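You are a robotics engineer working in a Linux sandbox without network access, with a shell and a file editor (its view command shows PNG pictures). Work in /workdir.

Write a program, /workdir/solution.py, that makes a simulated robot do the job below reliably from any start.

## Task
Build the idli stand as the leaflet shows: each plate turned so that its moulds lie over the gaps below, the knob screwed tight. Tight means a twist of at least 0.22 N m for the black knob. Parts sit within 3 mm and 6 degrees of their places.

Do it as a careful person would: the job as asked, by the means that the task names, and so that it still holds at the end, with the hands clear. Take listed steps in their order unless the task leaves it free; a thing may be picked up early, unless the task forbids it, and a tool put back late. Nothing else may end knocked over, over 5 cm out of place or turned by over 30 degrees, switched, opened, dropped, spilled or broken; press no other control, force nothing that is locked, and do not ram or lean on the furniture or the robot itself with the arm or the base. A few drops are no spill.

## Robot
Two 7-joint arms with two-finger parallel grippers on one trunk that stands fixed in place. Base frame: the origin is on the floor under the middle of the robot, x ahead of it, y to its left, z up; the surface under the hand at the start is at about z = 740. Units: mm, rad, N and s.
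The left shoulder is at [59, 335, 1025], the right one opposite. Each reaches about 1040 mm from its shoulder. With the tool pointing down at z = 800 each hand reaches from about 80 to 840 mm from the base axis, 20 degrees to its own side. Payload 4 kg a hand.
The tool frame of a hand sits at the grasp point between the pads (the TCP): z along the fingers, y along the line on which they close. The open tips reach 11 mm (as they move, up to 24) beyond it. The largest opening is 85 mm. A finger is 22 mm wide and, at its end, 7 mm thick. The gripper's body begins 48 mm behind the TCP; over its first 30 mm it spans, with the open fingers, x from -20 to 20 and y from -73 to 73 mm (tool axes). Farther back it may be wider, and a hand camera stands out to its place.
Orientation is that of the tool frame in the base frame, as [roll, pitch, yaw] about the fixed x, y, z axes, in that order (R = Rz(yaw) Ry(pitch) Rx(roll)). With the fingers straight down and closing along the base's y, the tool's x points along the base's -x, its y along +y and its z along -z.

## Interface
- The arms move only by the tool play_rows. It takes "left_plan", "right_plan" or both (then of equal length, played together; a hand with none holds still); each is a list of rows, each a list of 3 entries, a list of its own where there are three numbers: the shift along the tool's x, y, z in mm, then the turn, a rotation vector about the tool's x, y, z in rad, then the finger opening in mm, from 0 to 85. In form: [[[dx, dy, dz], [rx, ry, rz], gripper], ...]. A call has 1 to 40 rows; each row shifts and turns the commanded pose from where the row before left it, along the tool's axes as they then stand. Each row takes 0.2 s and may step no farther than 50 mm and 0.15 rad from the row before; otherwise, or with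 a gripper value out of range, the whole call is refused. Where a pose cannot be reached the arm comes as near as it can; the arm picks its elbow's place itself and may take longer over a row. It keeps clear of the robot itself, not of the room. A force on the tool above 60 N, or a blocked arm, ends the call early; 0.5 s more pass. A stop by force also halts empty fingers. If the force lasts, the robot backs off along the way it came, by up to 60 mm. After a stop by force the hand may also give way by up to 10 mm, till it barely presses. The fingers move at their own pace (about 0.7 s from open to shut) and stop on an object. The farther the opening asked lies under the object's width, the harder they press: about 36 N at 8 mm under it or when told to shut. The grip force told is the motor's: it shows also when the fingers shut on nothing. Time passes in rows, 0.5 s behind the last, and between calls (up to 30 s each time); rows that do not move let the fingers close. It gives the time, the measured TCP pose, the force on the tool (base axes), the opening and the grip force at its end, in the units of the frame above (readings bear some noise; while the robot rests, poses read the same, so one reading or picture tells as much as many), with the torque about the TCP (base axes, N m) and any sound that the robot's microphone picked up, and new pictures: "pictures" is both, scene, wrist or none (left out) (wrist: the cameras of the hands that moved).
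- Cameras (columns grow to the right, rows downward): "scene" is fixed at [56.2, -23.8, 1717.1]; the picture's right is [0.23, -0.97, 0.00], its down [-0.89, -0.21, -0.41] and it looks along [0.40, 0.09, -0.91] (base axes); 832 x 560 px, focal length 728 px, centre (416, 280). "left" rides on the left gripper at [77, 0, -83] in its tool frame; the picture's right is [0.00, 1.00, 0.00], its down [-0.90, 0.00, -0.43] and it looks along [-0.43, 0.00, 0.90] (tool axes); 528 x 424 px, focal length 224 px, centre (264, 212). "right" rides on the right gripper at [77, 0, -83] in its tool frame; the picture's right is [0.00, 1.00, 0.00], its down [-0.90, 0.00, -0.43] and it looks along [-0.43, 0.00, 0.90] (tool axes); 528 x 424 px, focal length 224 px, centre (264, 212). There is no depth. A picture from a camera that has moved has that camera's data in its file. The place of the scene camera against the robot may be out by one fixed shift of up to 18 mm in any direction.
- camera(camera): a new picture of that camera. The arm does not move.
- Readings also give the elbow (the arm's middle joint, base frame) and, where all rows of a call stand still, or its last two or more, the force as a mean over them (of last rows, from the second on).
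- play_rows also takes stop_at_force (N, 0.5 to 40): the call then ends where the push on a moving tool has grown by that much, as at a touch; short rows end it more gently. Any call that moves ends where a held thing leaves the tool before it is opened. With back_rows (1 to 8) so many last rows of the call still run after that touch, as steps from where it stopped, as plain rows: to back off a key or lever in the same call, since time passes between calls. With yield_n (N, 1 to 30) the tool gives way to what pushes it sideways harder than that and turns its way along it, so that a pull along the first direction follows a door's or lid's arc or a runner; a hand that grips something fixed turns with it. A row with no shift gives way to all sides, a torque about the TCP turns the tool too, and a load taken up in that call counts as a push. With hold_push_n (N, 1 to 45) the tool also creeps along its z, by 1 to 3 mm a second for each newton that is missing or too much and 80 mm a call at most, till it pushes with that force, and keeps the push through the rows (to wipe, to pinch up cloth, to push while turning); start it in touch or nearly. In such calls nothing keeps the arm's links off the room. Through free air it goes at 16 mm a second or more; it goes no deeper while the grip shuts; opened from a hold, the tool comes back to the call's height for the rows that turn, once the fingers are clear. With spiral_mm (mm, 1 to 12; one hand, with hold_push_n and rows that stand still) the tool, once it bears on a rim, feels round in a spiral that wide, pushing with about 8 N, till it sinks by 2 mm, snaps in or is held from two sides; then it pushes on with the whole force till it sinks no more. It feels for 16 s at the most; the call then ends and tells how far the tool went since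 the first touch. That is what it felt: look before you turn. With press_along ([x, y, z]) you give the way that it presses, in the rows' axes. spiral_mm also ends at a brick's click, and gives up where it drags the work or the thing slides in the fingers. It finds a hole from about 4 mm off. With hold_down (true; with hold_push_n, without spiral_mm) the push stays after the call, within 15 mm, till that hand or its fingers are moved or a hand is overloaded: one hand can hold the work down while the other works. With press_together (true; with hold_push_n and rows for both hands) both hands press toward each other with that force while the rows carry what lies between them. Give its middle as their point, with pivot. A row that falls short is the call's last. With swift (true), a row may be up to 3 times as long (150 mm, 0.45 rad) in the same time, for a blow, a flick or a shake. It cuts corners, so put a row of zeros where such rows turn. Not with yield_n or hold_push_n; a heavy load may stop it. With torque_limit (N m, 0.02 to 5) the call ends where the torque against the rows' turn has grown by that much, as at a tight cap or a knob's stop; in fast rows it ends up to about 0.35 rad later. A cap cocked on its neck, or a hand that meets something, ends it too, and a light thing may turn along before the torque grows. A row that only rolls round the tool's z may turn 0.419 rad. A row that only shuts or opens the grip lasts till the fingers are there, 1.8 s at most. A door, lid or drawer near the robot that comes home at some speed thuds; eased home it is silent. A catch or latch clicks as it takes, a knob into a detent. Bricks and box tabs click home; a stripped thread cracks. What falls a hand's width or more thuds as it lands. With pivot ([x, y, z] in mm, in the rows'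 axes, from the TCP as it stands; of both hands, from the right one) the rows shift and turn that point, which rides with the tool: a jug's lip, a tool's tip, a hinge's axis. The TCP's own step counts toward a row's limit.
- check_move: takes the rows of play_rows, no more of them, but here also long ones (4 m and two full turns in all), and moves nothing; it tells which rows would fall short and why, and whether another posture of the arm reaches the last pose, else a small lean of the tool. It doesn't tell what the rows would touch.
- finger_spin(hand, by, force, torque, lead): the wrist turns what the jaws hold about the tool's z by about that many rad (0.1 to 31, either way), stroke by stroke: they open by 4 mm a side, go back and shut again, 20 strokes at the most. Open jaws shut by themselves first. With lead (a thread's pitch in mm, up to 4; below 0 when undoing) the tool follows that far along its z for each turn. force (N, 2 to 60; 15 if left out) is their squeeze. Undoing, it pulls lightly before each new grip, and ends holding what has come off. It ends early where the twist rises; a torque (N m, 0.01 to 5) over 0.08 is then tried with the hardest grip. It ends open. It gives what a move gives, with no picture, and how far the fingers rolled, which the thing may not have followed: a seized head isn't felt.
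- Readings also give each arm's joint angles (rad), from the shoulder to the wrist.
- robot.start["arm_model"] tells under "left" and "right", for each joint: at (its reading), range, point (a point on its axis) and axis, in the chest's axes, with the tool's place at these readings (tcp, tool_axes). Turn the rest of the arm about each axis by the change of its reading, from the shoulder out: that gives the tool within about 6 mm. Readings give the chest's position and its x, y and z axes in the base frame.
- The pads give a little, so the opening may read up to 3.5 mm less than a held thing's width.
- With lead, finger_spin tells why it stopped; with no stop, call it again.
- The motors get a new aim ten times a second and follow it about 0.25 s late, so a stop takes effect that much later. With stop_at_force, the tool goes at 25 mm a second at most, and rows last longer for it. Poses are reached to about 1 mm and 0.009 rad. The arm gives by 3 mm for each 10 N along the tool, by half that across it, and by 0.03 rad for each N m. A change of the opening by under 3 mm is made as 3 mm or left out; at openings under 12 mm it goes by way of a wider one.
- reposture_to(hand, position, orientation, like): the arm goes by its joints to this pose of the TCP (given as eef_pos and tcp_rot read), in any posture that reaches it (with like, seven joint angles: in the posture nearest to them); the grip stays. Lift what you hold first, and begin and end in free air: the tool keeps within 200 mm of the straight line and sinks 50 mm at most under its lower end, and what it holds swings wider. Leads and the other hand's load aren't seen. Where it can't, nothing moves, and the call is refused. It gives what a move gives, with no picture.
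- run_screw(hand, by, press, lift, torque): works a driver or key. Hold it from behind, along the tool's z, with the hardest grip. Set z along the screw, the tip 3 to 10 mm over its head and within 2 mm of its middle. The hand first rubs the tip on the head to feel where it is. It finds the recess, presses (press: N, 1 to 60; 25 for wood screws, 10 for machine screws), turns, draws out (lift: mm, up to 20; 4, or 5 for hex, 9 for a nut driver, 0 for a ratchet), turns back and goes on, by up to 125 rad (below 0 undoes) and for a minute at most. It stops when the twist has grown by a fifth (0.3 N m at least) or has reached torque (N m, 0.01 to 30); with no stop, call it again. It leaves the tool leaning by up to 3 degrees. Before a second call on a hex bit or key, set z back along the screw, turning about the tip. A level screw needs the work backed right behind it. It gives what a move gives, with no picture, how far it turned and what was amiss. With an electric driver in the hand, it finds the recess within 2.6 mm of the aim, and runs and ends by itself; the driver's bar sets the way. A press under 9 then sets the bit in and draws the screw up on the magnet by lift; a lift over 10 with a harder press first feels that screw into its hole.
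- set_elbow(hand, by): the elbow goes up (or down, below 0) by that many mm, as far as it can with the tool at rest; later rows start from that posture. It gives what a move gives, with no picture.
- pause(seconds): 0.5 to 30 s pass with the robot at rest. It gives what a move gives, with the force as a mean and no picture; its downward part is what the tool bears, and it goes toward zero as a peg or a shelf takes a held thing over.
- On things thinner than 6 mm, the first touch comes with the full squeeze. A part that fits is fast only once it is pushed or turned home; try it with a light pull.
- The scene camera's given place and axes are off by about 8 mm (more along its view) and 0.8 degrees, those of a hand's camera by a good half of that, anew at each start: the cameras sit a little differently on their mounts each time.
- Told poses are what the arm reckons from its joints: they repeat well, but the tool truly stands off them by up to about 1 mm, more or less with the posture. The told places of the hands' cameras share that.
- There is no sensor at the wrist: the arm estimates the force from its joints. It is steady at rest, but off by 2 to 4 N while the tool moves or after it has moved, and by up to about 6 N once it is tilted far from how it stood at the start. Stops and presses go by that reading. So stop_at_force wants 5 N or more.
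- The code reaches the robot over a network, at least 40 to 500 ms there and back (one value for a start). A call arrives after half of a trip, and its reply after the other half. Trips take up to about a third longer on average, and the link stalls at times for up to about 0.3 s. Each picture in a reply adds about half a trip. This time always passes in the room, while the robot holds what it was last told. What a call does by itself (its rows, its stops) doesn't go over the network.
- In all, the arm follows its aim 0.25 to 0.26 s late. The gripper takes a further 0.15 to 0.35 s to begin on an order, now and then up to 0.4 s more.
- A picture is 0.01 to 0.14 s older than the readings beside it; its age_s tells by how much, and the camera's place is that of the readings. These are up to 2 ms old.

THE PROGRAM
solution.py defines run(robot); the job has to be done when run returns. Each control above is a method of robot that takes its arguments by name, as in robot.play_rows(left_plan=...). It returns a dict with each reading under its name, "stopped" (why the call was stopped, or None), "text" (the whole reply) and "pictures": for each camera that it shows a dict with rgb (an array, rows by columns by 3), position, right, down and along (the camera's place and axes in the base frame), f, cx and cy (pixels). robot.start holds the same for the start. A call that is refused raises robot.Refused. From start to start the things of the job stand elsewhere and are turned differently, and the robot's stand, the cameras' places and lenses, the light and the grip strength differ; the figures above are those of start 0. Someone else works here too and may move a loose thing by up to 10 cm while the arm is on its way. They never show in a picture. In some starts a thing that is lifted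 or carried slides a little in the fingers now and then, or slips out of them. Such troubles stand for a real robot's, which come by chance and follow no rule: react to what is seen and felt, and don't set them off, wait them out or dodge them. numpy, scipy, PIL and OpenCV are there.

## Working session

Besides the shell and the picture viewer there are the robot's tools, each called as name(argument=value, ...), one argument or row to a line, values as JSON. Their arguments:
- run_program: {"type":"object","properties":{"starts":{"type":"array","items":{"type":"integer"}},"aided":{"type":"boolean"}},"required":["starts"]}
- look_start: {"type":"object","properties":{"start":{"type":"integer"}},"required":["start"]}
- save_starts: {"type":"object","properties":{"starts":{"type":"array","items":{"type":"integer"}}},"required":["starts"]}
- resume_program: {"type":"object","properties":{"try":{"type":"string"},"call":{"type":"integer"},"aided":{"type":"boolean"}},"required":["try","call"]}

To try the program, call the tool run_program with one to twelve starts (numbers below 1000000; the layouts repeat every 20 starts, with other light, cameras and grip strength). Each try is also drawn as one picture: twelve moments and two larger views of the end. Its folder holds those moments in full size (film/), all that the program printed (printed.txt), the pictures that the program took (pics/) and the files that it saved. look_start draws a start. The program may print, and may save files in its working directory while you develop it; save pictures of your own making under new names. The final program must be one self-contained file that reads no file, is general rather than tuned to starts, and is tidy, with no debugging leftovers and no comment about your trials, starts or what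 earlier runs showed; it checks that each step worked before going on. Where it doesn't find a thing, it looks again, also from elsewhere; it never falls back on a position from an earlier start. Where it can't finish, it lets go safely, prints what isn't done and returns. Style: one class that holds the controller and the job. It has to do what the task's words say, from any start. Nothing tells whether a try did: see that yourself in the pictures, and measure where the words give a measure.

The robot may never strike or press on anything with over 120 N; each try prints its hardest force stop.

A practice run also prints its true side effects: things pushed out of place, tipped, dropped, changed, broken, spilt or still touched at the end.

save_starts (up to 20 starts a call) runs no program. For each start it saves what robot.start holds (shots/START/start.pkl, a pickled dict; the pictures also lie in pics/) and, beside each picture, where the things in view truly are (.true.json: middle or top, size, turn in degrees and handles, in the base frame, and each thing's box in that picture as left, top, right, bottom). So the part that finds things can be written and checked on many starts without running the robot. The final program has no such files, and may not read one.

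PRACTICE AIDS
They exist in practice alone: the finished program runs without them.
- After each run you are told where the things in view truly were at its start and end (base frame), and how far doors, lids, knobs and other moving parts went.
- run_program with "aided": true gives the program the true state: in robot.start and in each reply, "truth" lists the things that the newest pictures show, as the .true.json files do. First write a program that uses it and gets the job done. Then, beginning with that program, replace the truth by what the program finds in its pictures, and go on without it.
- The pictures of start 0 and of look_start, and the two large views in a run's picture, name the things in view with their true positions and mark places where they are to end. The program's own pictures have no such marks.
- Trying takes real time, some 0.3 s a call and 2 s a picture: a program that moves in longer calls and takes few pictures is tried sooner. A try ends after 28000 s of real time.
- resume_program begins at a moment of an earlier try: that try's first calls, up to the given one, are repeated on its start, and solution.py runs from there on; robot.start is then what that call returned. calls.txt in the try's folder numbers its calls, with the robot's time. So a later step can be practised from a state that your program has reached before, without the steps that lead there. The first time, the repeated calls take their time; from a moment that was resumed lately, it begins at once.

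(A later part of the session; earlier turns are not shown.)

```bash
cd /workdir/dev && cat p_head.py p_const.py p_geo.py
```

```text
"""Build the idli stand: four times a spacer sleeve and a plate, then the washer and the knob.

Lengths are in mm, angles in rad.  A hand pose is [x, y, z, yaw, lean]: the TCP, the turn about the
vertical, and how far the hand leans over to its camera's side.  Parts that go far down the rod are
held with a leaning hand, so that the rod passes beside the palm and nothing has to be let fall.
"""
from types import SimpleNamespace

import cv2
import numpy as np
from scipy import ndimage
from scipy.optimize import least_squares
from scipy.spatial.transform import Rotation

HANDS = ("left", "right")
SIDE = {"left": 1.0, "right": -1.0}

STEPS = ("sleeve", "plate") * 4 + ("washer", "knob")
ROD = 167.0  # the rod's tip over the table
THREAD = 7.0  # how far the knob stands over its seat when its thread begins to bite
TIGHT = 0.4  # the twist, in N m, at which tightening ends
STROKE = np.pi
TRIES = 8

TRAVEL = 232.0  # the TCP's height over the table on the way from place to place
OPEN_BY = 16.0
PARKED = np.array([330.0, 520.0, 1080.0, 0.3, 0.0])  # this and the yaws below: for the left hand
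LEANS = (0.0, 0.35, 0.5, 0.61)
GRASP_YAWS = np.arange(-1.0, 2.7, 0.26)
PLACE_YAWS = np.array([0.0, 0.6, 1.2, 1.8])
SURVEY_SPOTS = (((370, 170), (560, 170)), ((470, 320), (320, 60), (600, 60)))
CALIBRATION_VIEWS = ((0.0, 0.0, 190), (-0.3, 0.45, 110), (0.6, -0.15, 110), (1.2, 0.55, 130), (2.0, 0.1, 100),
                     (0.9, 0.3, 180))  # yaw, lean, height
PECKS = ((0, 0), (1.5, 0), (-1.5, 0), (0, 1.5), (0, -1.5), (3, 0), (-3, 0), (2, 2), (-2, -2), (2, -2), (-2, 2))

# ---------------------------------------------------------------------------------- hand and arm

PAD_HALF = 11.0
EASY_POSTURE = np.array([-0.14, 0.52, -0.75, 1.39, 0.35, 1.37, 2.53])


def wrap(angle, period=2 * np.pi):
    return (angle + period / 2) % period - period / 2


def heading(angle):
    return np.stack([np.cos(angle), np.sin(angle), np.zeros_like(angle)], -1)


def tool_axes(yaw, lean):
    """The tool's axes, as columns, for one or many poses."""
    yaw, lean = np.broadcast_arrays(np.asarray(yaw, float), np.asarray(lean, float))
    ahead, up = heading(yaw), np.array([0.0, 0.0, 1.0])
    cos, sin = np.cos(lean)[..., None], np.sin(lean)[..., None]
    return np.stack([-ahead * cos - up * sin, heading(yaw + np.pi / 2), ahead * sin - up * cos], -1)


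def tip_reach(opening):
    """How far the fingertips stand beyond the TCP; they swing on links 57 mm long."""
    return np.sqrt(57.0 ** 2 - (opening / 2 - 5.5) ** 2) - 32.5


def pose_for(point, in_hand, yaw, lean):
    """The pose that puts the tool's point in_hand on a point of the room."""
    return np.r_[point - tool_axes(yaw, lean) @ in_hand, yaw, lean]


def raised(pose, by):
    return pose + np.array([0, 0, by, 0, 0])


def hand_boxes(opening):
    """Boxes round the hand, as lowest and highest corner in the tool frame."""
    tip, inner = tip_reach(opening), opening / 2
    boxes = [[(-20, -45, -104), (20, 45, -48)], [(-38, -40, -140), (38, 40, -104)],
             [(-48, -48, -330), (48, 48, -140)], [(40, -46, -200), (82, 46, -135)],
             [(-55, -20, -120), (-27, 20, -82)], [(60, -16, -118), (99, 16, -79)]]
    for half, outer, back, front in ((PAD_HALF, inner + 13, tip - 40, tip),
                                     (19, inner + 26, tip - 52, tip - 36), (19, 72, -83, tip - 52)):
        boxes += [[(-half, inner, back), (half, outer, front)], [(-half, -outer, back), (half, -inner, front)]]
    return np.array(boxes, float)


def clearance(pose, opening, points):
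    """The least distance from the hand to any of the points, up to 30."""
    local = (points - pose[:3]) @ tool_axes(pose[3], pose[4])
    local = local[(np.abs(local - [22, 0, -150]) < [107, 102, 210]).all(1), None]
    boxes = hand_boxes(opening)
    outside = np.maximum(np.maximum(boxes[:, 0] - local, local - boxes[:, 1]), 0)
    return np.sqrt((outside ** 2).sum(-1).min(initial=900))


def ring(centre, radius, count):
    return np.asarray(centre, float) + radius * heading(np.arange(count) * 2 * np.pi / count)


def column(xy, radius, bottom, top):
    """Points all over the side of an upright cylinder."""
    count = int(np.clip(radius, 8, 64))
    return np.vstack([ring([xy[0], xy[1], z], radius, count) for z in np.arange(top, bottom - 1e-6, -8.0)])


def arm_chain(model, angles):
    """For rows of joint angles: the TCP, the tool's axes, and each joint's place and axis."""
    turn, shift = np.tile(np.eye(3), (len(angles), 1, 1)), np.zeros((len(angles), 3))
    places, axes = [], []
    for point, axis, change in zip(model.point, model.axis, (angles - model.at).T):
        places.append(turn @ point + shift)
        axes.append(turn @ axis)
        cross = np.cross(np.eye(3), axis)
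        turn = turn @ (np.eye(3) + np.sin(change)[:, None, None] * cross
                       + (1 - np.cos(change))[:, None, None] * (cross @ cross))
        shift = places[-1] - turn @ point
    return turn @ model.tcp + shift, turn @ model.tool, np.stack(places, 1), np.stack(axes, 1)


def arm_follow(model, angles, paths, other_arm):
    """Follow many paths of poses as the arm would, with the least joint motion.

    Returns the last joint angles and each path's strain: 0 is easy, 1 or more is not to be tried.
    """
    angles = np.tile(angles, (len(paths), 1))
    strain = np.zeros(len(paths))
    for start, end in zip(paths.swapaxes(0, 1)[:-1], paths.swapaxes(0, 1)[1:]):
        steps = int(np.abs((end - start) / [30, 30, 30, 0.12, 0.08]).max()) + 1
        for share in np.linspace(0, 1, steps + 1)[1:]:
            pose = start + share * (end - start)
            goal = tool_axes(pose[:, 3], pose[:, 4])
            for _ in range(2):
                tcp, tool, places, axes = arm_chain(model, angles)
                miss = np.c_[(pose[:, :3] - tcp) / 300, np.cross(tool, goal, axis=1).sum(2) / 2]
                jac = np.concatenate([np.cross(axes, tcp[:, None] - places) / 300, axes], 2)
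                gram = jac.swapaxes(1, 2) @ jac
                angles = angles + (jac @ np.linalg.solve(gram + 1e-4 * np.eye(6), miss[..., None]))[..., 0]
            room = np.minimum(angles - model.range[:, 0], model.range[:, 1] - angles).min(1)
            agility = np.sqrt(np.abs(np.linalg.eigvalsh(gram)[:, 0]))
            apart = np.linalg.norm(arm_points(tcp, places)[:, :, None] - other_arm, axis=-1).min((1, 2))
            strain = np.max([strain, (0.45 - room) / 0.38, (0.3 - agility) / 0.26, (240 - apart) / 90,
                             (1200 - places[:, 3, 2]) / 180, np.linalg.norm(miss, axis=1) / 0.02], axis=0)
    return angles, strain


def arm_points(tcp, places):
    """Points along the arm from the shoulder to the TCP."""
    joints = np.stack([places[:, 1], places[:, 3], places[:, 5], tcp], 1)
    return np.concatenate([joints[:, :-1] * (1 - s) + joints[:, 1:] * s for s in (0.25, 0.5, 0.75, 1)], 1)
```

```bash
cd /workdir/dev && cat p_vis.py
```

```text
# ----------------------------------------------------------------------------------------- parts

LIGHT, TINT = 0, 1
NEAR, ALL, FAR = -1, 0, 1


def arc(radius, height, channel, sign, count, side=ALL, centre=(0, 0, 0), lobe=0.0):
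    """A level circle on a part, as rows: point, outward way, channel, sign of the outward slope, side."""
    angles = np.arange(count) * 2 * np.pi / count
    points = centre + heading(angles) * (radius + lobe * np.cos(8 * angles))[:, None] + [0, 0, height]
    return np.c_[points, heading(angles), np.tile([channel, sign, side], (count, 1))]


def plate_outline():
    quarters = np.arange(4) * np.pi / 2
    moulds = [arc(28.2, 14.3, LIGHT, 0, 40, centre=45.8 * heading(turn)) for turn in quarters]
    holes = [arc(2.0, 14.3, LIGHT, 0, 8, centre=radius * heading(turn + np.pi / 4 + aside))
             for turn in quarters for radius, aside in ((59.8, 0), (68.8, -0.11), (68.8, 0.11))]
    return np.vstack([arc(79.5, 17.5, TINT, -1, 120), *moulds, *holes])


# radius and height; top: the level of the face seen from above; period: the turn that leaves it alike;
# width: where it is gripped; tips: the fingertips' height in that grip; under: the level that it rests
# on when on the rod.
PARTS = {
    "foot": SimpleNamespace(radius=60, height=12, top=5, period=0, outline=arc(60, 5, TINT, -1, 120)),
    "sleeve": SimpleNamespace(radius=9, height=22, top=22, period=0, width=18, tips=4, under=0,
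                              outline=np.vstack([arc(4.7, 22, LIGHT, 1, 32), arc(9, 22, TINT, -1, 32)])),
    "plate": SimpleNamespace(radius=80, height=24.6, top=17, period=np.pi / 2, width=22, tips=15.6,
                             under=12.4, outline=plate_outline()),
    "washer": SimpleNamespace(radius=13, height=5, top=4, period=0, width=26, tips=1, under=0,
                              outline=np.vstack([arc(13, 5, TINT, -1, 48, FAR), arc(13, 0, TINT, -1, 48, NEAR),
                                                 arc(5.2, 5, TINT, 1, 24)])),
    "knob": SimpleNamespace(radius=17, height=31, top=28, period=np.pi / 4, width=34, tips=12, under=0,
                            outline=np.vstack([arc(16.2, 30, LIGHT, 1, 64, FAR, lobe=0.8),
                                               arc(16.2, 17, LIGHT, 1, 64, NEAR, lobe=0.8)])),
}

# ---------------------------------------------------------------------------------------- vision

FINGER_ROW = 248
MAP_STEP = 1.5
MAP = np.stack(np.meshgrid(np.arange(130, 900, MAP_STEP), np.arange(-600, 600, MAP_STEP), indexing="ij"), -1)
RESTING = (5, 5, 0, 0.2, 0, 0)
LEVEL = (5, 5, 2, 0.2, 0, 0)
LOOSE = (5, 5, 5, 0.2, 0.1, 0.1)


def make_view(picture):
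    """A picture with its camera and with the slopes of its brightness and of its tint."""
    rgb = picture["rgb"].astype(np.float32)
    light = cv2.GaussianBlur(rgb @ np.float32([0.5, 0.35, 0.15]), (0, 0), 0.7) / 3.0
    tint = cv2.GaussianBlur(rgb @ np.float32([0.7, -1.0, 0.3]), (0, 0), 1.2)
    return SimpleNamespace(rgb=rgb, slopes=np.dstack([*np.gradient(light)[::-1], *np.gradient(tint)[::-1]]),
                           position=np.array(picture["position"], float), f=picture["f"],
                           axes=np.column_stack([picture["right"], picture["down"], picture["along"]]),
                           centre=np.array([picture["cx"], picture["cy"]]) - 0.5)


def remounted(view, mount):
    """The view with its camera shifted and turned by the mount's error."""
    return SimpleNamespace(**{**vars(view), "position": view.position + view.axes @ mount[:3],
                              "axes": view.axes @ Rotation.from_rotvec(mount[3:]).as_matrix()})


def project(view, points):
    local = (points - view.position) @ view.axes
    return view.centre + view.f * local[..., :2] / np.maximum(local[..., 2:], 1.0)


def sample(image, pixels, outside=0.0):
    return cv2.remap(image, pixels.astype(np.float32), None, cv2.INTER_CUBIC, borderValue=outside)


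def placed(points, place):
    """Points of a part in the room.  Its place is [x, y, z of its underside, yaw, tilt about x, about y]."""
    turn = Rotation.from_rotvec([place[4], place[5], 0]) * Rotation.from_rotvec([0, 0, place[3]])
    return points @ turn.as_matrix().T + place[:3]


def outline_in(view, kind, place):
    """The rows of a part's outline that a view should show, and their outward ways in the picture."""
    rows = PARTS[kind].outline
    points = placed(rows[:, :3], place)
    outward = placed(rows[:, :3] + rows[:, 3:6], place) - points
    pixels = project(view, points)
    along = project(view, points + np.cross([0, 0, 0.1], outward)) - pixels
    ways = along[:, ::-1] * [-1, 1] / np.maximum(np.linalg.norm(along, axis=1, keepdims=True), 1e-9)
    shown = ((rows[:, 8] * (outward * (points - view.position))[:, :2].sum(1) >= 0)
             & (np.abs(pixels - view.centre) < view.centre - 3).all(1))
    return rows[shown], ways[shown]


def edge_slopes(view, rows, ways, pixels):
    """The slope across the outline, and the whole slope, at several pixels for each of its rows."""
    slopes = sample(view.slopes, pixels)
    slopes = np.where(rows[:, 6:7] == LIGHT, slopes[..., :2], slopes[..., 2:])
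    across = (slopes * ways).sum(-1)
    return np.where(rows[:, 7] == 0, np.abs(across), across * rows[:, 7]), np.linalg.norm(slopes, axis=-1)


def outline_match(view, kind, place, shifts=np.zeros((1, 3))):
    """How well the picture's edges follow the outline, up to 1, for each shift of the place."""
    rows, ways = outline_in(view, kind, place)
    if len(rows) < len(PARTS[kind].outline) / 4:
        return np.zeros(len(shifts))
    across, whole = edge_slopes(view, rows, ways, project(view, placed(rows[:, :3], place) + shifts[:, None]))
    agreed = across * np.abs(across) / (whole ** 2 + 1)
    return np.where(rows[:, 7] == 0, 1.5 * agreed - 0.5 * whole ** 2 / (whole ** 2 + 1), agreed).mean(1)


def nearest_edges(view, kind, place, reach):
    """For the outline's points: the strongest edge across it within so many pixels."""
    rows, ways = outline_in(view, kind, place)
    steps = np.linspace(-reach, reach, 41)
    pixels = project(view, placed(rows[:, :3], place)) + steps[:, None, None] * ways
    across, whole = edge_slopes(view, rows, ways, pixels)
    best = across.argmax(0), np.arange(len(rows))
    good = (best[0] % 40 > 0) & (across[best] > np.maximum(0.7, 0.8 * whole[best]))
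    return rows[good, :3], ways[good], pixels[best][good]


def edge_misses(view, edges, place):
    points, ways, pixels = edges
    return ((project(view, placed(points, place)) - pixels) * ways).sum(1)


def refine(views, kind, place, slack):
    """Fit a place to the edges near its outline; slack tells how far each of its six values may give."""
    start, moves = place, np.diag(slack)[np.asarray(slack) > 0]
    step = np.zeros(len(moves))
    for pixels in (2.5, 2.0, 1.5):
        edges = [nearest_edges(view, kind, place, pixels) for view in views]
        step = least_squares(lambda x: np.concatenate([0.4 * x] + [edge_misses(view, found, start + x @ moves)
                                                                   for view, found in zip(views, edges)]),
                             step, loss="soft_l1", f_scale=0.3).x
        place = start + step @ moves
    return place


def locate(view, kind, guess, reach, slack=RESTING, sure=0.4):
    """Look for a part's outline within reach of a guessed place.  Gives its place, or None."""
    part, place = PARTS[kind], np.array(guess, float)
    for span in (reach, 3.0):
        steps = np.linspace(-span, span, 2 * int(min(span / 0.75, 40)) + 1)
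        shifts = np.stack(np.meshgrid(steps, steps, 0), -1).reshape(-1, 3)
        place[:3] += shifts[outline_match(view, kind, place, shifts).argmax()]
        if part.period:
            turned = place + np.outer(np.linspace(-0.5, 0.5, 61) * part.period, np.eye(6)[3])
            place = max(turned, key=lambda option: outline_match(view, kind, option)[0])
    if outline_match(view, kind, place)[0] <= 0:
        return None
    place = refine([view], kind, place, slack)
    return place if outline_match(view, kind, place)[0] >= sure else None


def fit_mount(views, places):
    """The mount's error and the plate's place that explain several views of one plate, and the pixel error."""
    edges = [nearest_edges(view, "plate", near, 1.5) for view, near in zip(views, places)]
    x = np.r_[np.zeros(6), places[0][:4]]

    def misses(x):
        seen = [edge_misses(remounted(view, x[:6]), found, np.r_[x[6:], 0, 0]) for view, found in zip(views, edges)]
        return np.concatenate([*seen, x[:6] * [0.1, 0.1, 0.1, 50, 50, 50]])

    fit = least_squares(misses, x, x_scale="jac", loss="soft_l1", f_scale=0.3)
    return fit.x[:6], np.r_[fit.x[6:], 0, 0], np.median(np.abs(fit.fun))


def from_above(view, level):
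    """The view laid onto the map at a height: how unlike the green table it is, its log brightness, where it holds."""
    logs = np.log(cv2.GaussianBlur(view.rgb, (0, 0), 0.6) + 8)
    green = logs @ np.float32([-0.7, 1.0, -0.3])
    foreign = (np.percentile(green[:FINGER_ROW], 65) - green) / 0.14
    pixels = project(view, np.dstack([MAP, np.full(MAP.shape[:2], level)]))
    shown = (pixels > 1).all(-1) & (pixels < [green.shape[1] - 2, FINGER_ROW]).all(-1)
    return sample(foreign, pixels), sample(logs[..., 1], pixels), shown


def ring_mean(image, inner, outer):
    steps = np.arange(-(outer // MAP_STEP), outer // MAP_STEP + 1) * MAP_STEP
    radius = np.hypot(*np.meshgrid(steps, steps))
    kernel = ((radius >= inner) & (radius <= outer)).astype(np.float32)
    return cv2.filter2D(image.astype(np.float32), -1, kernel / kernel.sum())


def likeness(view, kind, table):
    """A map of how much each spot looks like such a part lying on the table, up to 1."""
    part = PARTS[kind]
    foreign, light, shown = from_above(view, table + part.top)
    red, radius = foreign > 2.5, part.radius
    solid = np.clip(foreign, 0, 1) * (red == (kind == "washer"))
    around = radius + 4, radius + 11
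    score = (np.minimum(ring_mean(solid, radius * 0.5, radius * 0.7), ring_mean(solid, radius * 0.72, radius * 0.93))
             - ring_mean(np.clip(2 * foreign - 0.3, 0, 1), *around))
    if kind == "sleeve":
        score = np.minimum(score + 0.2, 2.5 * (ring_mean(light, 5.5, 8) - ring_mean(light, 0, 2.5)))
    if kind == "knob":
        score = np.minimum(score, 4 * (ring_mean(light, *around) - ring_mean(light, 0, radius)))
    return score * (ring_mean(shown, *around) > 0.9)


def find_parts(views, kind, table):
    """The places of all parts of a kind that the views show on the table, the likeliest first."""
    scores = np.array([likeness(view, kind, table) for view in views])
    best, found = scores.max(0), []
    while best.max() > 0.45:
        spot = np.unravel_index(best.argmax(), best.shape)
        best[np.linalg.norm(MAP - MAP[spot], axis=-1) < 1.9 * PARTS[kind].radius] = 0
        guess = np.r_[MAP[spot], table, 0, 0, 0]
        place = locate(views[scores[:, spot[0], spot[1]].argmax()], kind, guess, 5)
        if place is not None:
            found.append(place)
    return found


def map_table(views, table, known):
    """How far each spot is from all that is not bare table, and points on the things that are not known.

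    These are taken to rise steeply from their edges, as a leaflet does.
    """
    maps = [from_above(view, table + 10) for view in views]
    bare = np.any([shown & (cv2.blur(foreign, (3, 3)) < 0.4) for foreign, _, shown in maps], axis=0)
    other = np.maximum.accumulate(bare, axis=0) & ~bare
    for place, radius in known:
        other &= np.linalg.norm(MAP - place[:2], axis=-1) > radius + 25
    inside = MAP_STEP * ndimage.distance_transform_edt(ndimage.binary_opening(other, iterations=2))
    tops = np.dstack([MAP, table + np.minimum(45 + 2.7 * inside, 270)])
    return MAP_STEP * ndimage.distance_transform_edt(bare), tops[::8, ::8][inside[::8, ::8] > 0]
```

```bash
cd /workdir/dev && cat p_job.py
```

```text
def holding_point(kind, lean):
    """Where the middle of a held part's underside lies in the tool frame."""
    part, ahead = PARTS[kind], 4.0 if lean else PAD_HALF
    return np.array([PAD_HALF, 0, tip_reach(part.width)]) + tool_axes(0, lean).T @ [ahead, 0, -part.tips]


def flat_yaw(kind, place, yaw):
    """The yaw nearest to the given one at which the fingers meet two flats of a plate's hub or of the knob."""
    if not PARTS[kind].period:
        return yaw
    return yaw + wrap(place[3] + PARTS[kind].period / 2 - np.pi / 8 - yaw, np.pi / 4)


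class IdliStand:
    """The controller and the job."""

    def __init__(self, robot):
        self.robot = robot
        self.state = robot.start
        self.models = {hand: self.arm_model(hand) for hand in HANDS}
        self.opening = {hand: 85.0 for hand in HANDS}
        self.aim = {hand: np.zeros(5) for hand in HANDS}
        self.aim_axes, self.parked_arm = {}, {}
        for hand in HANDS:
            self.adopt_pose(hand)
        self.mount = {hand: np.zeros(6) for hand in HANDS}
        self.working = None  # the hand that is not parked
        self.table = 740.0
        self.loose, self.room, self.clutter = {}, None, None
        self.to_do = list(STEPS)
        self.top = None  # the place of the foot, later of the uppermost plate
        self.seat = PARTS["foot"].height  # the height over the table that the next part comes to rest on
        self.held = None

    # ------------------------------------------------------------------------------------ motion

    def arm_model(self, hand):
        told, chest = self.state["arm_model"][hand], np.array(self.state["chest position"])
        axis = np.array(told["axis"])
        return SimpleNamespace(at=np.array(told["at"]), range=np.array(told["range"]),
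                               point=np.array(told["point"]) + chest, tcp=np.array(told["tcp"]) + chest,
                               axis=axis / np.linalg.norm(axis, axis=1)[:, None], tool=np.array(told["tool_axes"]).T)

    def measured(self, hand):
        return (np.array(self.state[hand + "_eef_pos"], float),
                Rotation.from_euler("xyz", self.state[hand + "_tcp_rot"]).as_matrix())

    def point_of(self, hand, in_hand):
        tcp, axes = self.measured(hand)
        return tcp + axes @ in_hand

    def joints(self, hand):
        return np.array(self.state[hand + "_joint angles"], float)

    def adopt_pose(self, hand):
        """Take the measured pose for the commanded one."""
        tcp, axes = self.measured(hand)
        yaw = np.arctan2(-axes[0, 1], axes[1, 1])
        yaw = self.aim[hand][3] + wrap(yaw - self.aim[hand][3])
        self.aim[hand], self.aim_axes[hand] = np.r_[tcp, yaw, np.arctan2(-axes[2, 0], -axes[2, 2])], axes

    def rows_through(self, hand, poses, step):
        """The rows that lead through the poses, and the pose after each row."""
        rows, passed = [], []
        here, axes = self.aim[hand], self.aim_axes[hand]
        for pose in poses:
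            start, change = here, pose - here
            count = int(max(np.linalg.norm(change[:3]) / step, np.linalg.norm(change[3:]) / 0.125)) + 1
            for share in np.linspace(0, 1, count + 1)[1:]:
                there = start + share * change
                goal = tool_axes(there[3], there[4])
                rows.append([(axes.T @ (there - here)[:3]).tolist(),
                             Rotation.from_matrix(axes.T @ goal).as_rotvec().tolist(), float(self.opening[hand])])
                passed.append(there)
                here, axes = there, goal
        return rows, passed

    def move(self, hand, *poses, step=40.0, **options):
        """Go through the poses in straight lines.  False if the arm was stopped or fell short."""
        rows, passed = self.rows_through(hand, poses, step)
        for first in range(0, len(rows), 40):
            self.state = self.robot.play_rows(**{hand + "_plan": rows[first:first + 40]}, **options)
            self.aim[hand] = passed[first:first + 40][-1]
            self.aim_axes[hand] = tool_axes(*self.aim[hand][3:])
            if self.state["stopped"] or "out of reach" in self.state["text"]:
                self.adopt_pose(hand)
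                return False
        return True

    def shift_by(self, hand, shift, **options):
        return self.move(hand, self.aim[hand] + np.r_[shift, 0, 0], **options)

    def bring(self, hand, in_hand, point, **options):
        """Bring a point of the tool to a point nearby, and work off what the arm lags."""
        for _ in range(4):
            miss = point - self.point_of(hand, in_hand)
            if np.abs(miss).max() < 0.4:
                break
            if not self.shift_by(hand, miss, **options):
                return False
        return True

    def rise(self, hand):
        """Go straight up till the hand, and what it holds, is above the rod."""
        short = self.table + TRAVEL - self.aim[hand][2]
        return short < 5 or self.shift_by(hand, [0, 0, short], step=25)

    def travel(self, hand, pose):
        """Go to a pose by way of the free air above the rod."""
        above = raised(pose, max(self.table + TRAVEL - pose[2], 0))
        return self.rise(hand) and self.move(hand, above, pose)

    def grip(self, hand, opening):
        self.opening[hand] = float(opening)
        self.state = self.robot.play_rows(**{hand + "_plan": [[[0, 0, 0], [0, 0, 0], float(opening)]]})

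    def holds(self, hand, kind):
        return -4 < self.state[hand + "_finger_gap"] - PARTS[kind].width < 4

    def park(self, hand):
        """Take the hand out of the way, and give its arm an easy posture there."""
        pose = PARKED * [1, SIDE[hand], 1, SIDE[hand], 1]
        self.rise(hand)
        self.opening[hand] = 85.0
        self.move(hand, pose)
        orientation = Rotation.from_matrix(tool_axes(*pose[3:])).as_euler("xyz")
        self.state = self.robot.reposture_to(hand=hand, position=pose[:3].tolist(), orientation=orientation.tolist(),
                                             like=EASY_POSTURE.tolist())
        self.aim[hand] = pose
        self.adopt_pose(hand)
        tcp, _, places, _ = arm_chain(self.models[hand], self.joints(hand)[None])
        self.parked_arm[hand] = arm_points(tcp, places)[0]
        self.working = None

    def use(self, hand):
        if self.working not in (None, hand):
            self.park(self.working)
        self.working = hand

    def strains(self, hand, paths):
        paths = np.array([[self.aim[hand], *path] for path in paths])
        return arm_follow(self.models[hand], self.joints(hand), paths, self.parked_arm[HANDS[hand == "left"]])[1]

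    # ----------------------------------------------------------------------------------- looking

    def picture(self, hand):
        return make_view(self.robot.camera(camera=hand)["pictures"][hand])

    def look(self, hand):
        self.state = self.robot.pause(seconds=0.5)
        return remounted(self.picture(hand), self.mount[hand])

    def top_kind(self):
        return "foot" if self.to_do.count("plate") == STEPS.count("plate") else "plate"

    def see_stand(self, view):
        """Measure where the stand is, by its foot or its uppermost plate."""
        for reach in (8, 120):
            seen = locate(view, self.top_kind(), self.top, reach, LEVEL if self.top_kind() == "plate" else RESTING)
            if seen is not None:
                self.top = np.r_[seen[:2], self.top[2], seen[3:]]
                return True
        return False

    def read_table(self, views):
        """Find the stand, the parts that are still to go on, and the other things.  True if none is missing."""
        if self.top_kind() == "foot":
            stands = find_parts(views, "foot", self.table)
            self.top = stands[0] if stands else None
        else:
            stands = any(self.see_stand(view) for view in views)
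        if not stands:
            return False
        for kind in set(STEPS):
            apart = PARTS[kind].radius + PARTS[self.top_kind()].radius - 15
            found = find_parts(views, kind, self.table) if kind in self.to_do else []
            found = [place for place in found if np.linalg.norm((place - self.top)[:2]) > apart]
            self.loose[kind] = found[:self.to_do.count(kind)]
        known = [(place, PARTS[kind].radius) for kind, places in self.loose.items() for place in places]
        self.room, self.clutter = map_table(views, self.table, known + [(self.top, 120)])
        return all(len(places) == self.to_do.count(kind) for kind, places in self.loose.items())

    def survey(self):
        """Look over the table with both hands, from further places as long as something is missing."""
        views = []
        for spots in SURVEY_SPOTS:
            for hand in sorted(HANDS, key=lambda name: name != self.working):
                self.use(hand)
                self.opening[hand] = 85.0
                for x, y in spots:
                    self.travel(hand, np.array([x, SIDE[hand] * y, self.table + 310, 0, 0]))
                    views.append(self.look(hand))
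            if self.read_table(views):
                return
        if self.top is None or not self.loose.get(self.to_do[0]):
            raise RuntimeError("the %s is nowhere to be seen" % (self.to_do[0] if self.loose else "foot"))

    def calibrate(self, hand):
        """Find how the hand's camera sits on its mount, from several views of a plate.  Gives the table's height."""
        for _ in range(3):
            things = self.obstacles()
            tours = [[pose_for(place[:3] + [0, 0, height], [0, 0, 20], SIDE[hand] * yaw, lean)
                      for yaw, lean, height in CALIBRATION_VIEWS] for place in self.loose["plate"]]
            tours = [[pose if clearance(pose, 85, things) > 20 else raised(pose, 100) for pose in tour]
                     for tour in tours]
            best = int(self.strains(hand, tours).argmin())
            self.use(hand)
            self.opening[hand] = 85.0
            self.travel(hand, tours[best][0])
            views, places, guess = [], [], self.loose["plate"][best]
            for pose in tours[best]:
                self.move(hand, pose)
                view = self.look(hand)
                seen = locate(view, "plate", guess, 20, LOOSE)
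                if seen is not None:
                    guess = np.r_[guess[:3], seen[3], 0, 0]
                    views.append(view)
                    places.append(seen)
            if len(views) >= len(CALIBRATION_VIEWS) - 1:
                mount, place, error = fit_mount(views, places)
                if error < 0.45:
                    self.mount[hand] = mount
                    return place[2]
            self.survey()
        raise RuntimeError("the %s camera could not be calibrated" % hand)

    # ---------------------------------------------------------------------------------- planning

    def obstacles(self, but=None):
        """Points on all that the hand must not touch."""
        points = [self.clutter, column(self.top, 4, self.table, self.table + ROD)]
        part = PARTS[self.top_kind()]
        points.append(column(self.top, part.radius, self.table, self.top[2] + part.top + 1))
        for kind, places in self.loose.items():
            points += [column(place, PARTS[kind].radius, self.table, self.table + PARTS[kind].top + 3)
                       for place in places if place is not but]
        return np.vstack(points)

    def plan(self, kind, places, goals):
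        """The easiest way to take one of the parts to one of the goals; None if there is none.

        A goal is a point for the part's underside, and the yaw that a plate must have there or None.
        """
        part, best = PARTS[kind], None
        opening = part.width + OPEN_BY
        for hand in HANDS:
            options = []
            for place in places:
                things = self.obstacles(but=place)
                for lean in LEANS:
                    hold = holding_point(kind, lean)

                    def free(point, yaw):
                        pose = pose_for(point, hold, yaw, lean)
                        return min(clearance(raised(pose, up), opening, things) for up in (0, 35, 80, 140))

                    ends = {}
                    for yaw in np.unique(flat_yaw(kind, place, SIDE[hand] * GRASP_YAWS).round(6)):
                        room = free(place[:3], yaw)
                        for index, (point, turned) in enumerate(goals if room > 5 else []):
                            yaws = SIDE[hand] * PLACE_YAWS
                            if turned is not None:
                                yaws = np.unique((yaws + wrap(yaw + turned - place[3] - yaws, part.period)).round(3))
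                            for end in yaws:
                                if (index, end) not in ends:
                                    ends[index, end] = free(point, end)
                                if ends[index, end] > 5:
                                    options.append(SimpleNamespace(
                                        hand=hand, kind=kind, place=place, lean=lean, hold=hold, yaw=yaw, end=end,
                                        point=point, cost=0.5 * lean + 0.05 * abs(end - yaw) + 2.5 / room
                                        + 0.1 * (hand != self.working)
                                        + min(np.linalg.norm((place - self.top)[:2]) - part.radius, 130) / 40))
            if options:
                strains = self.strains(hand, [self.path(option) for option in options])
                for option, strain in zip(options, strains):
                    option.cost += 2 * strain ** 2
                    option.strain = strain
                    if strain < 1 and (best is None or option.cost < best.cost):
                        best = option
        return best

    def path(self, plan):
        grasp = pose_for(plan.place[:3], plan.hold, plan.yaw, plan.lean)
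        end = pose_for(plan.point, plan.hold, plan.end, plan.lean)
        over_grasp, over_end = (raised(pose, self.table + TRAVEL - pose[2]) for pose in (grasp, end))
        return [over_grasp, grasp, over_grasp, over_end, end]

    def seat_for(self, kind):
        """The goal on the rod for the next part."""
        level = self.table + self.seat - PARTS[kind].under + (THREAD if kind == "knob" else 0)
        turned = self.top[3] + np.pi / 4 if kind == self.top_kind() else None
        return np.r_[self.top[:2], level], turned

    def free_spots(self, kind):
        """A few places on the bare table, clear of the stand, that both arms reach well."""
        spots, room = MAP[::10, ::10].reshape(-1, 2), self.room[::10, ::10].ravel()
        room = np.minimum(room, np.linalg.norm(spots - self.top[:2], axis=1) - 105)
        for other, places in self.loose.items():
            for place in places:
                room = np.minimum(room, np.linalg.norm(spots - place[:2], axis=1) - PARTS[other].radius)
        costs = np.linalg.norm(spots - [430, 0], axis=1) + 12 * np.maximum(PARTS[kind].radius + 40 - room, 0)
        goals = []
        for _ in range(3):
            spot = spots[costs.argmin()]
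            if room[costs.argmin()] > PARTS[kind].radius + 10:
                goals.append((np.r_[spot, self.table], None))
            costs[np.linalg.norm(spots - spot, axis=1) < 60] = np.inf
        return goals

    # ---------------------------------------------------------------------------------- handling

    def pick(self, plan):
        """Take the part, looking at it on the way down.  False if it is not there, moves or is missed."""
        hand, kind, part = plan.hand, plan.kind, PARTS[plan.kind]
        self.use(hand)
        self.opening[hand] = part.width + OPEN_BY
        place, views = plan.place, []
        for height in (110, part.height - part.tips + 10, 0):
            pose = raised(pose_for(place[:3], plan.hold, flat_yaw(kind, place, plan.yaw), plan.lean), height)
            if not views:
                arrived = self.travel(hand, pose)
            elif height:
                arrived = self.move(hand, pose, step=25)
            else:
                arrived = (self.bring(hand, plan.hold, place[:3] + [0, 0, 4], step=5, stop_at_force=7)
                           and self.bring(hand, plan.hold, place[:3], step=2, stop_at_force=7))
            views.append(self.look(hand))
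            seen = locate(views[-1], kind, place, 10, sure=0.3)
            if not arrived or seen is None or (len(views) > 1 and np.linalg.norm((seen - place)[:2]) > 4):
                return False
            place = refine(views, kind, seen, LEVEL if len(views) > 1 else RESTING)
        self.grip(hand, 0)
        seen = locate(self.look(hand), kind, place, 4, sure=0.25)
        if seen is None or not self.holds(hand, kind):
            self.grip(hand, part.width + OPEN_BY)
            return False
        self.loose[kind] = [other for other in self.loose[kind] if other is not plan.place]
        self.held = SimpleNamespace(hand=hand, kind=kind, origin=seen, origin_pose=self.aim[hand], lean=plan.lean)
        self.note_hold(seen)
        return True

    def note_hold(self, place):
        """Keep where the held part is against the tool."""
        tcp, axes = self.measured(self.held.hand)
        self.held.point = axes.T @ (place[:3] - tcp)
        self.held.axes = axes.T @ placed(np.eye(3), np.r_[0, 0, 0, place[3:]]).T

    def held_place(self):
        tcp, axes = self.measured(self.held.hand)
        turn = axes @ self.held.axes
        return np.r_[tcp + axes @ self.held.point, np.arctan2(turn[1, 0], turn[0, 0]), -turn[1, 2], turn[0, 2]]

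    def check_hold(self, view):
        """Whether the part still sits well in the fingers.  A plate's place in them is measured anew."""
        kind, expected = self.held.kind, self.held_place()
        seen = locate(view, kind, expected, 8, LOOSE if kind == "plate" else RESTING, sure=0.25)
        print("hold", kind, None if seen is None else (seen - expected).round(2))
        if seen is None or not self.holds(self.held.hand, kind):
            return False
        if kind == "plate":
            self.note_hold(seen)
            return np.linalg.norm(seen[4:]) < 0.06
        return np.linalg.norm((seen - expected)[:2]) < 3

    def lower(self, level, step):
        """Lower the held part's underside to a level.  False if it meets something on the way."""
        drop = self.held_place()[2] - level
        return drop <= 0 or self.shift_by(self.held.hand, [0, 0, -drop], step=step, stop_at_force=6)

    def let_go(self):
        self.grip(self.held.hand, PARTS[self.held.kind].width + OPEN_BY)
        hand, self.held = self.held.hand, None
        self.rise(hand)

    def put_down(self, point, yaw):
        """Set the held part on the table."""
        held = self.held
        if self.holds(held.hand, held.kind):
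            self.travel(held.hand, pose_for(point + [0, 0, 40], held.point, yaw, held.lean))
            if self.lower(self.table + 5, 5):
                self.lower(self.table - 9, 1)
            self.loose[held.kind].append(np.r_[point[:2], self.table, self.held_place()[3], 0, 0])
        self.let_go()

    def put_back(self):
        self.put_down(self.held.origin[:3], self.held.origin_pose[3])

    def move_aside(self, kind, places):
        """Bring one of the parts to a free place where it is easy to take."""
        plan = self.plan(kind, places, self.free_spots(kind))
        if plan is None:
            raise RuntimeError("no hand can get at the " + kind)
        if not self.pick(plan):
            return False
        self.put_down(plan.point, plan.end)
        return True

    def thread(self, plan):
        """Lead the held part over the rod and down to its seat.  False if it does not get there."""
        hand, kind, held = plan.hand, plan.kind, self.held
        tip = self.table + ROD - PARTS[kind].under
        self.travel(hand, pose_for(np.r_[self.top[:2], tip + 28], held.point, plan.end, plan.lean))
        view = self.look(hand)
        if not self.check_hold(view) or not (kind == "plate" or self.see_stand(view)):
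            return False
        seat, turned = self.seat_for(kind)
        yaw = self.aim[hand][3]
        if turned is not None:
            yaw += wrap(turned - self.held_place()[3], np.pi / 2)
        self.move(hand, pose_for(np.r_[seat[:2], tip + 12], held.point, yaw, plan.lean))
        for ahead, aside in PECKS:
            over = np.r_[seat[:2], tip + 4] + ahead * heading(yaw) + aside * heading(yaw + np.pi / 2)
            self.bring(hand, held.point, over, step=5)
            if self.lower(max(tip - 20, seat[2] + 5), 2):
                for _ in range(3):
                    if self.lower(seat[2] + 5, 5):
                        break
                touched = not self.lower(seat[2] - 10, 1)
            else:
                touched = True
            height = self.held_place()[2] - seat[2]
            print("thread", kind, ahead, aside, touched, height.round(1))
            if not self.holds(hand, kind) or not touched or height < -4:
                return False
            if height < 2.3:
                return True
            self.shift_by(hand, [0, 0, tip + 4 - self.held_place()[2]], step=8)
        return False

    def add(self, kind):
        """Put the next part on the stand."""
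        for _ in range(TRIES):
            if not self.loose[kind]:
                self.survey()
            plan = self.plan(kind, self.loose[kind], [self.seat_for(kind)])
            if plan is None and self.working:
                self.park(self.working)
                continue
            if plan is None:
                if not self.move_aside(kind, self.loose[kind]):
                    self.survey()
                continue
            print("plan", kind, plan.hand, plan.place[:2].round(), plan.lean, round(plan.yaw, 2), round(plan.end, 2), round(plan.strain, 2))
            self.use(plan.hand)
            if kind == "plate":
                self.travel(plan.hand, self.path(plan)[3])
            if (kind != "plate" or self.see_stand(self.look(plan.hand))) and self.pick(plan):
                if self.thread(plan):
                    return self.release_on_rod(plan)
                self.put_back()
            self.survey()
        raise RuntimeError("the %s did not go onto the rod" % kind)

    def release_on_rod(self, plan):
        kind, part = plan.kind, PARTS[plan.kind]
        (seat, turned), place = self.seat_for(kind), self.held_place()
        self.let_go()
        self.to_do.pop(0)
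        if kind != "knob":
            self.seat += part.height - part.under
        if kind == "plate":
            self.top = np.r_[seat, place[3], 0, 0]
            if not self.see_stand(self.look(plan.hand)):
                raise RuntimeError("the plate is not seen on the stand")
            print("turned", None if turned is None else np.degrees(wrap(self.top[3] - turned, np.pi / 2)))

    def make_room(self):
        """Move away the small parts that would be hard to take beside the plates."""
        for _ in range(TRIES):
            crowded = [(kind, place) for kind, places in self.loose.items() for place in places if kind != "plate"
                       and np.linalg.norm((place - self.top)[:2]) < PARTS["plate"].radius + PARTS[kind].radius + 25]
            if not crowded:
                return
            if not self.move_aside(crowded[0][0], [crowded[0][1]]):
                self.survey()

    def screw_knob(self):
        """Screw the knob down stroke by stroke, pushing so that the stand does not turn along."""
        hold, opening = holding_point("knob", 0), PARTS["knob"].width + OPEN_BY
        options = []
        for hand in HANDS:
            point = self.seat_for("knob")[0]
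            yaws = SIDE[hand] * np.arange(0.4, 2.4, 0.2) + STROKE / 2
            paths = [[pose_for(point + [0, 0, up], hold, yaw - turn, 0) for up, turn in ((60, 0), (0, 0), (0, STROKE))]
                     for yaw in yaws]
            options += zip(self.strains(hand, paths) + 0.1 * (hand != self.working), [hand] * len(yaws), yaws)
        _, hand, yaw = min(options)
        print("screw", min(options))
        self.use(hand)
        self.opening[hand] = opening
        knob = np.r_[point, 0, 0, 0]
        self.travel(hand, pose_for(point + [0, 0, 50], hold, yaw, 0))
        seen = locate(self.look(hand), "knob", knob, 5, sure=0.25)
        print("knob", seen)
        yaw = yaw if seen is None else flat_yaw("knob", seen, yaw)
        push = 3.0
        for stroke in range(24):
            level = self.table + self.seat + max(THREAD - stroke * STROKE / (2 * np.pi), 0)
            self.move(hand, pose_for(np.r_[self.top[:2], level], hold, yaw, 0))
            self.see_stand(self.look(hand))
            point = np.r_[self.top[:2], level]
            self.bring(hand, hold, point)
            self.grip(hand, 0)
            if not self.holds(hand, "knob"):
                raise RuntimeError("the knob is not on the rod")
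            self.shift_by(hand, [0, 0, -push], step=3)
            stopped = not self.move(hand, self.aim[hand] - [0, 0, 0, STROKE, 0], torque_limit=TIGHT)
            force, twist = self.state[hand + "_ft_force"][2], self.state[hand + "_ft_torque"][2]
            self.shift_by(hand, [0, 0, 0 if stopped else push], step=4)
            self.grip(hand, opening)
            print("stroke", stroke, stopped, force, twist, self.state[hand + "_ft_torque"][2], self.top.round(2))
            if stopped:
                return
            push = 3.0 if stroke < 2 else 10.0
        raise RuntimeError("the knob did not get tight")

    # --------------------------------------------------------------------------------------- job

    def build(self):
        for hand in HANDS:
            self.park(hand)
        self.survey()
        self.table = np.mean([self.calibrate(hand) for hand in HANDS[::-1]])
        print("table", self.table, self.mount)
        self.survey()
        while self.to_do:
            self.add(self.to_do[0])
            if len(self.to_do) == len(STEPS) - 1:
                self.make_room()
        self.screw_knob()

    def run(self):
        try:
            self.build()
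            print("The idli stand is built and its knob is tight.")
        except (RuntimeError, self.robot.Refused) as trouble:
            print("Not finished: %s.  Still to do: %s." % (trouble, ", ".join(self.to_do + ["tighten the knob"])))
            if self.held:
                self.put_back()
        if self.working:
            self.park(self.working)


def run(robot):
    IdliStand(robot).run()
```

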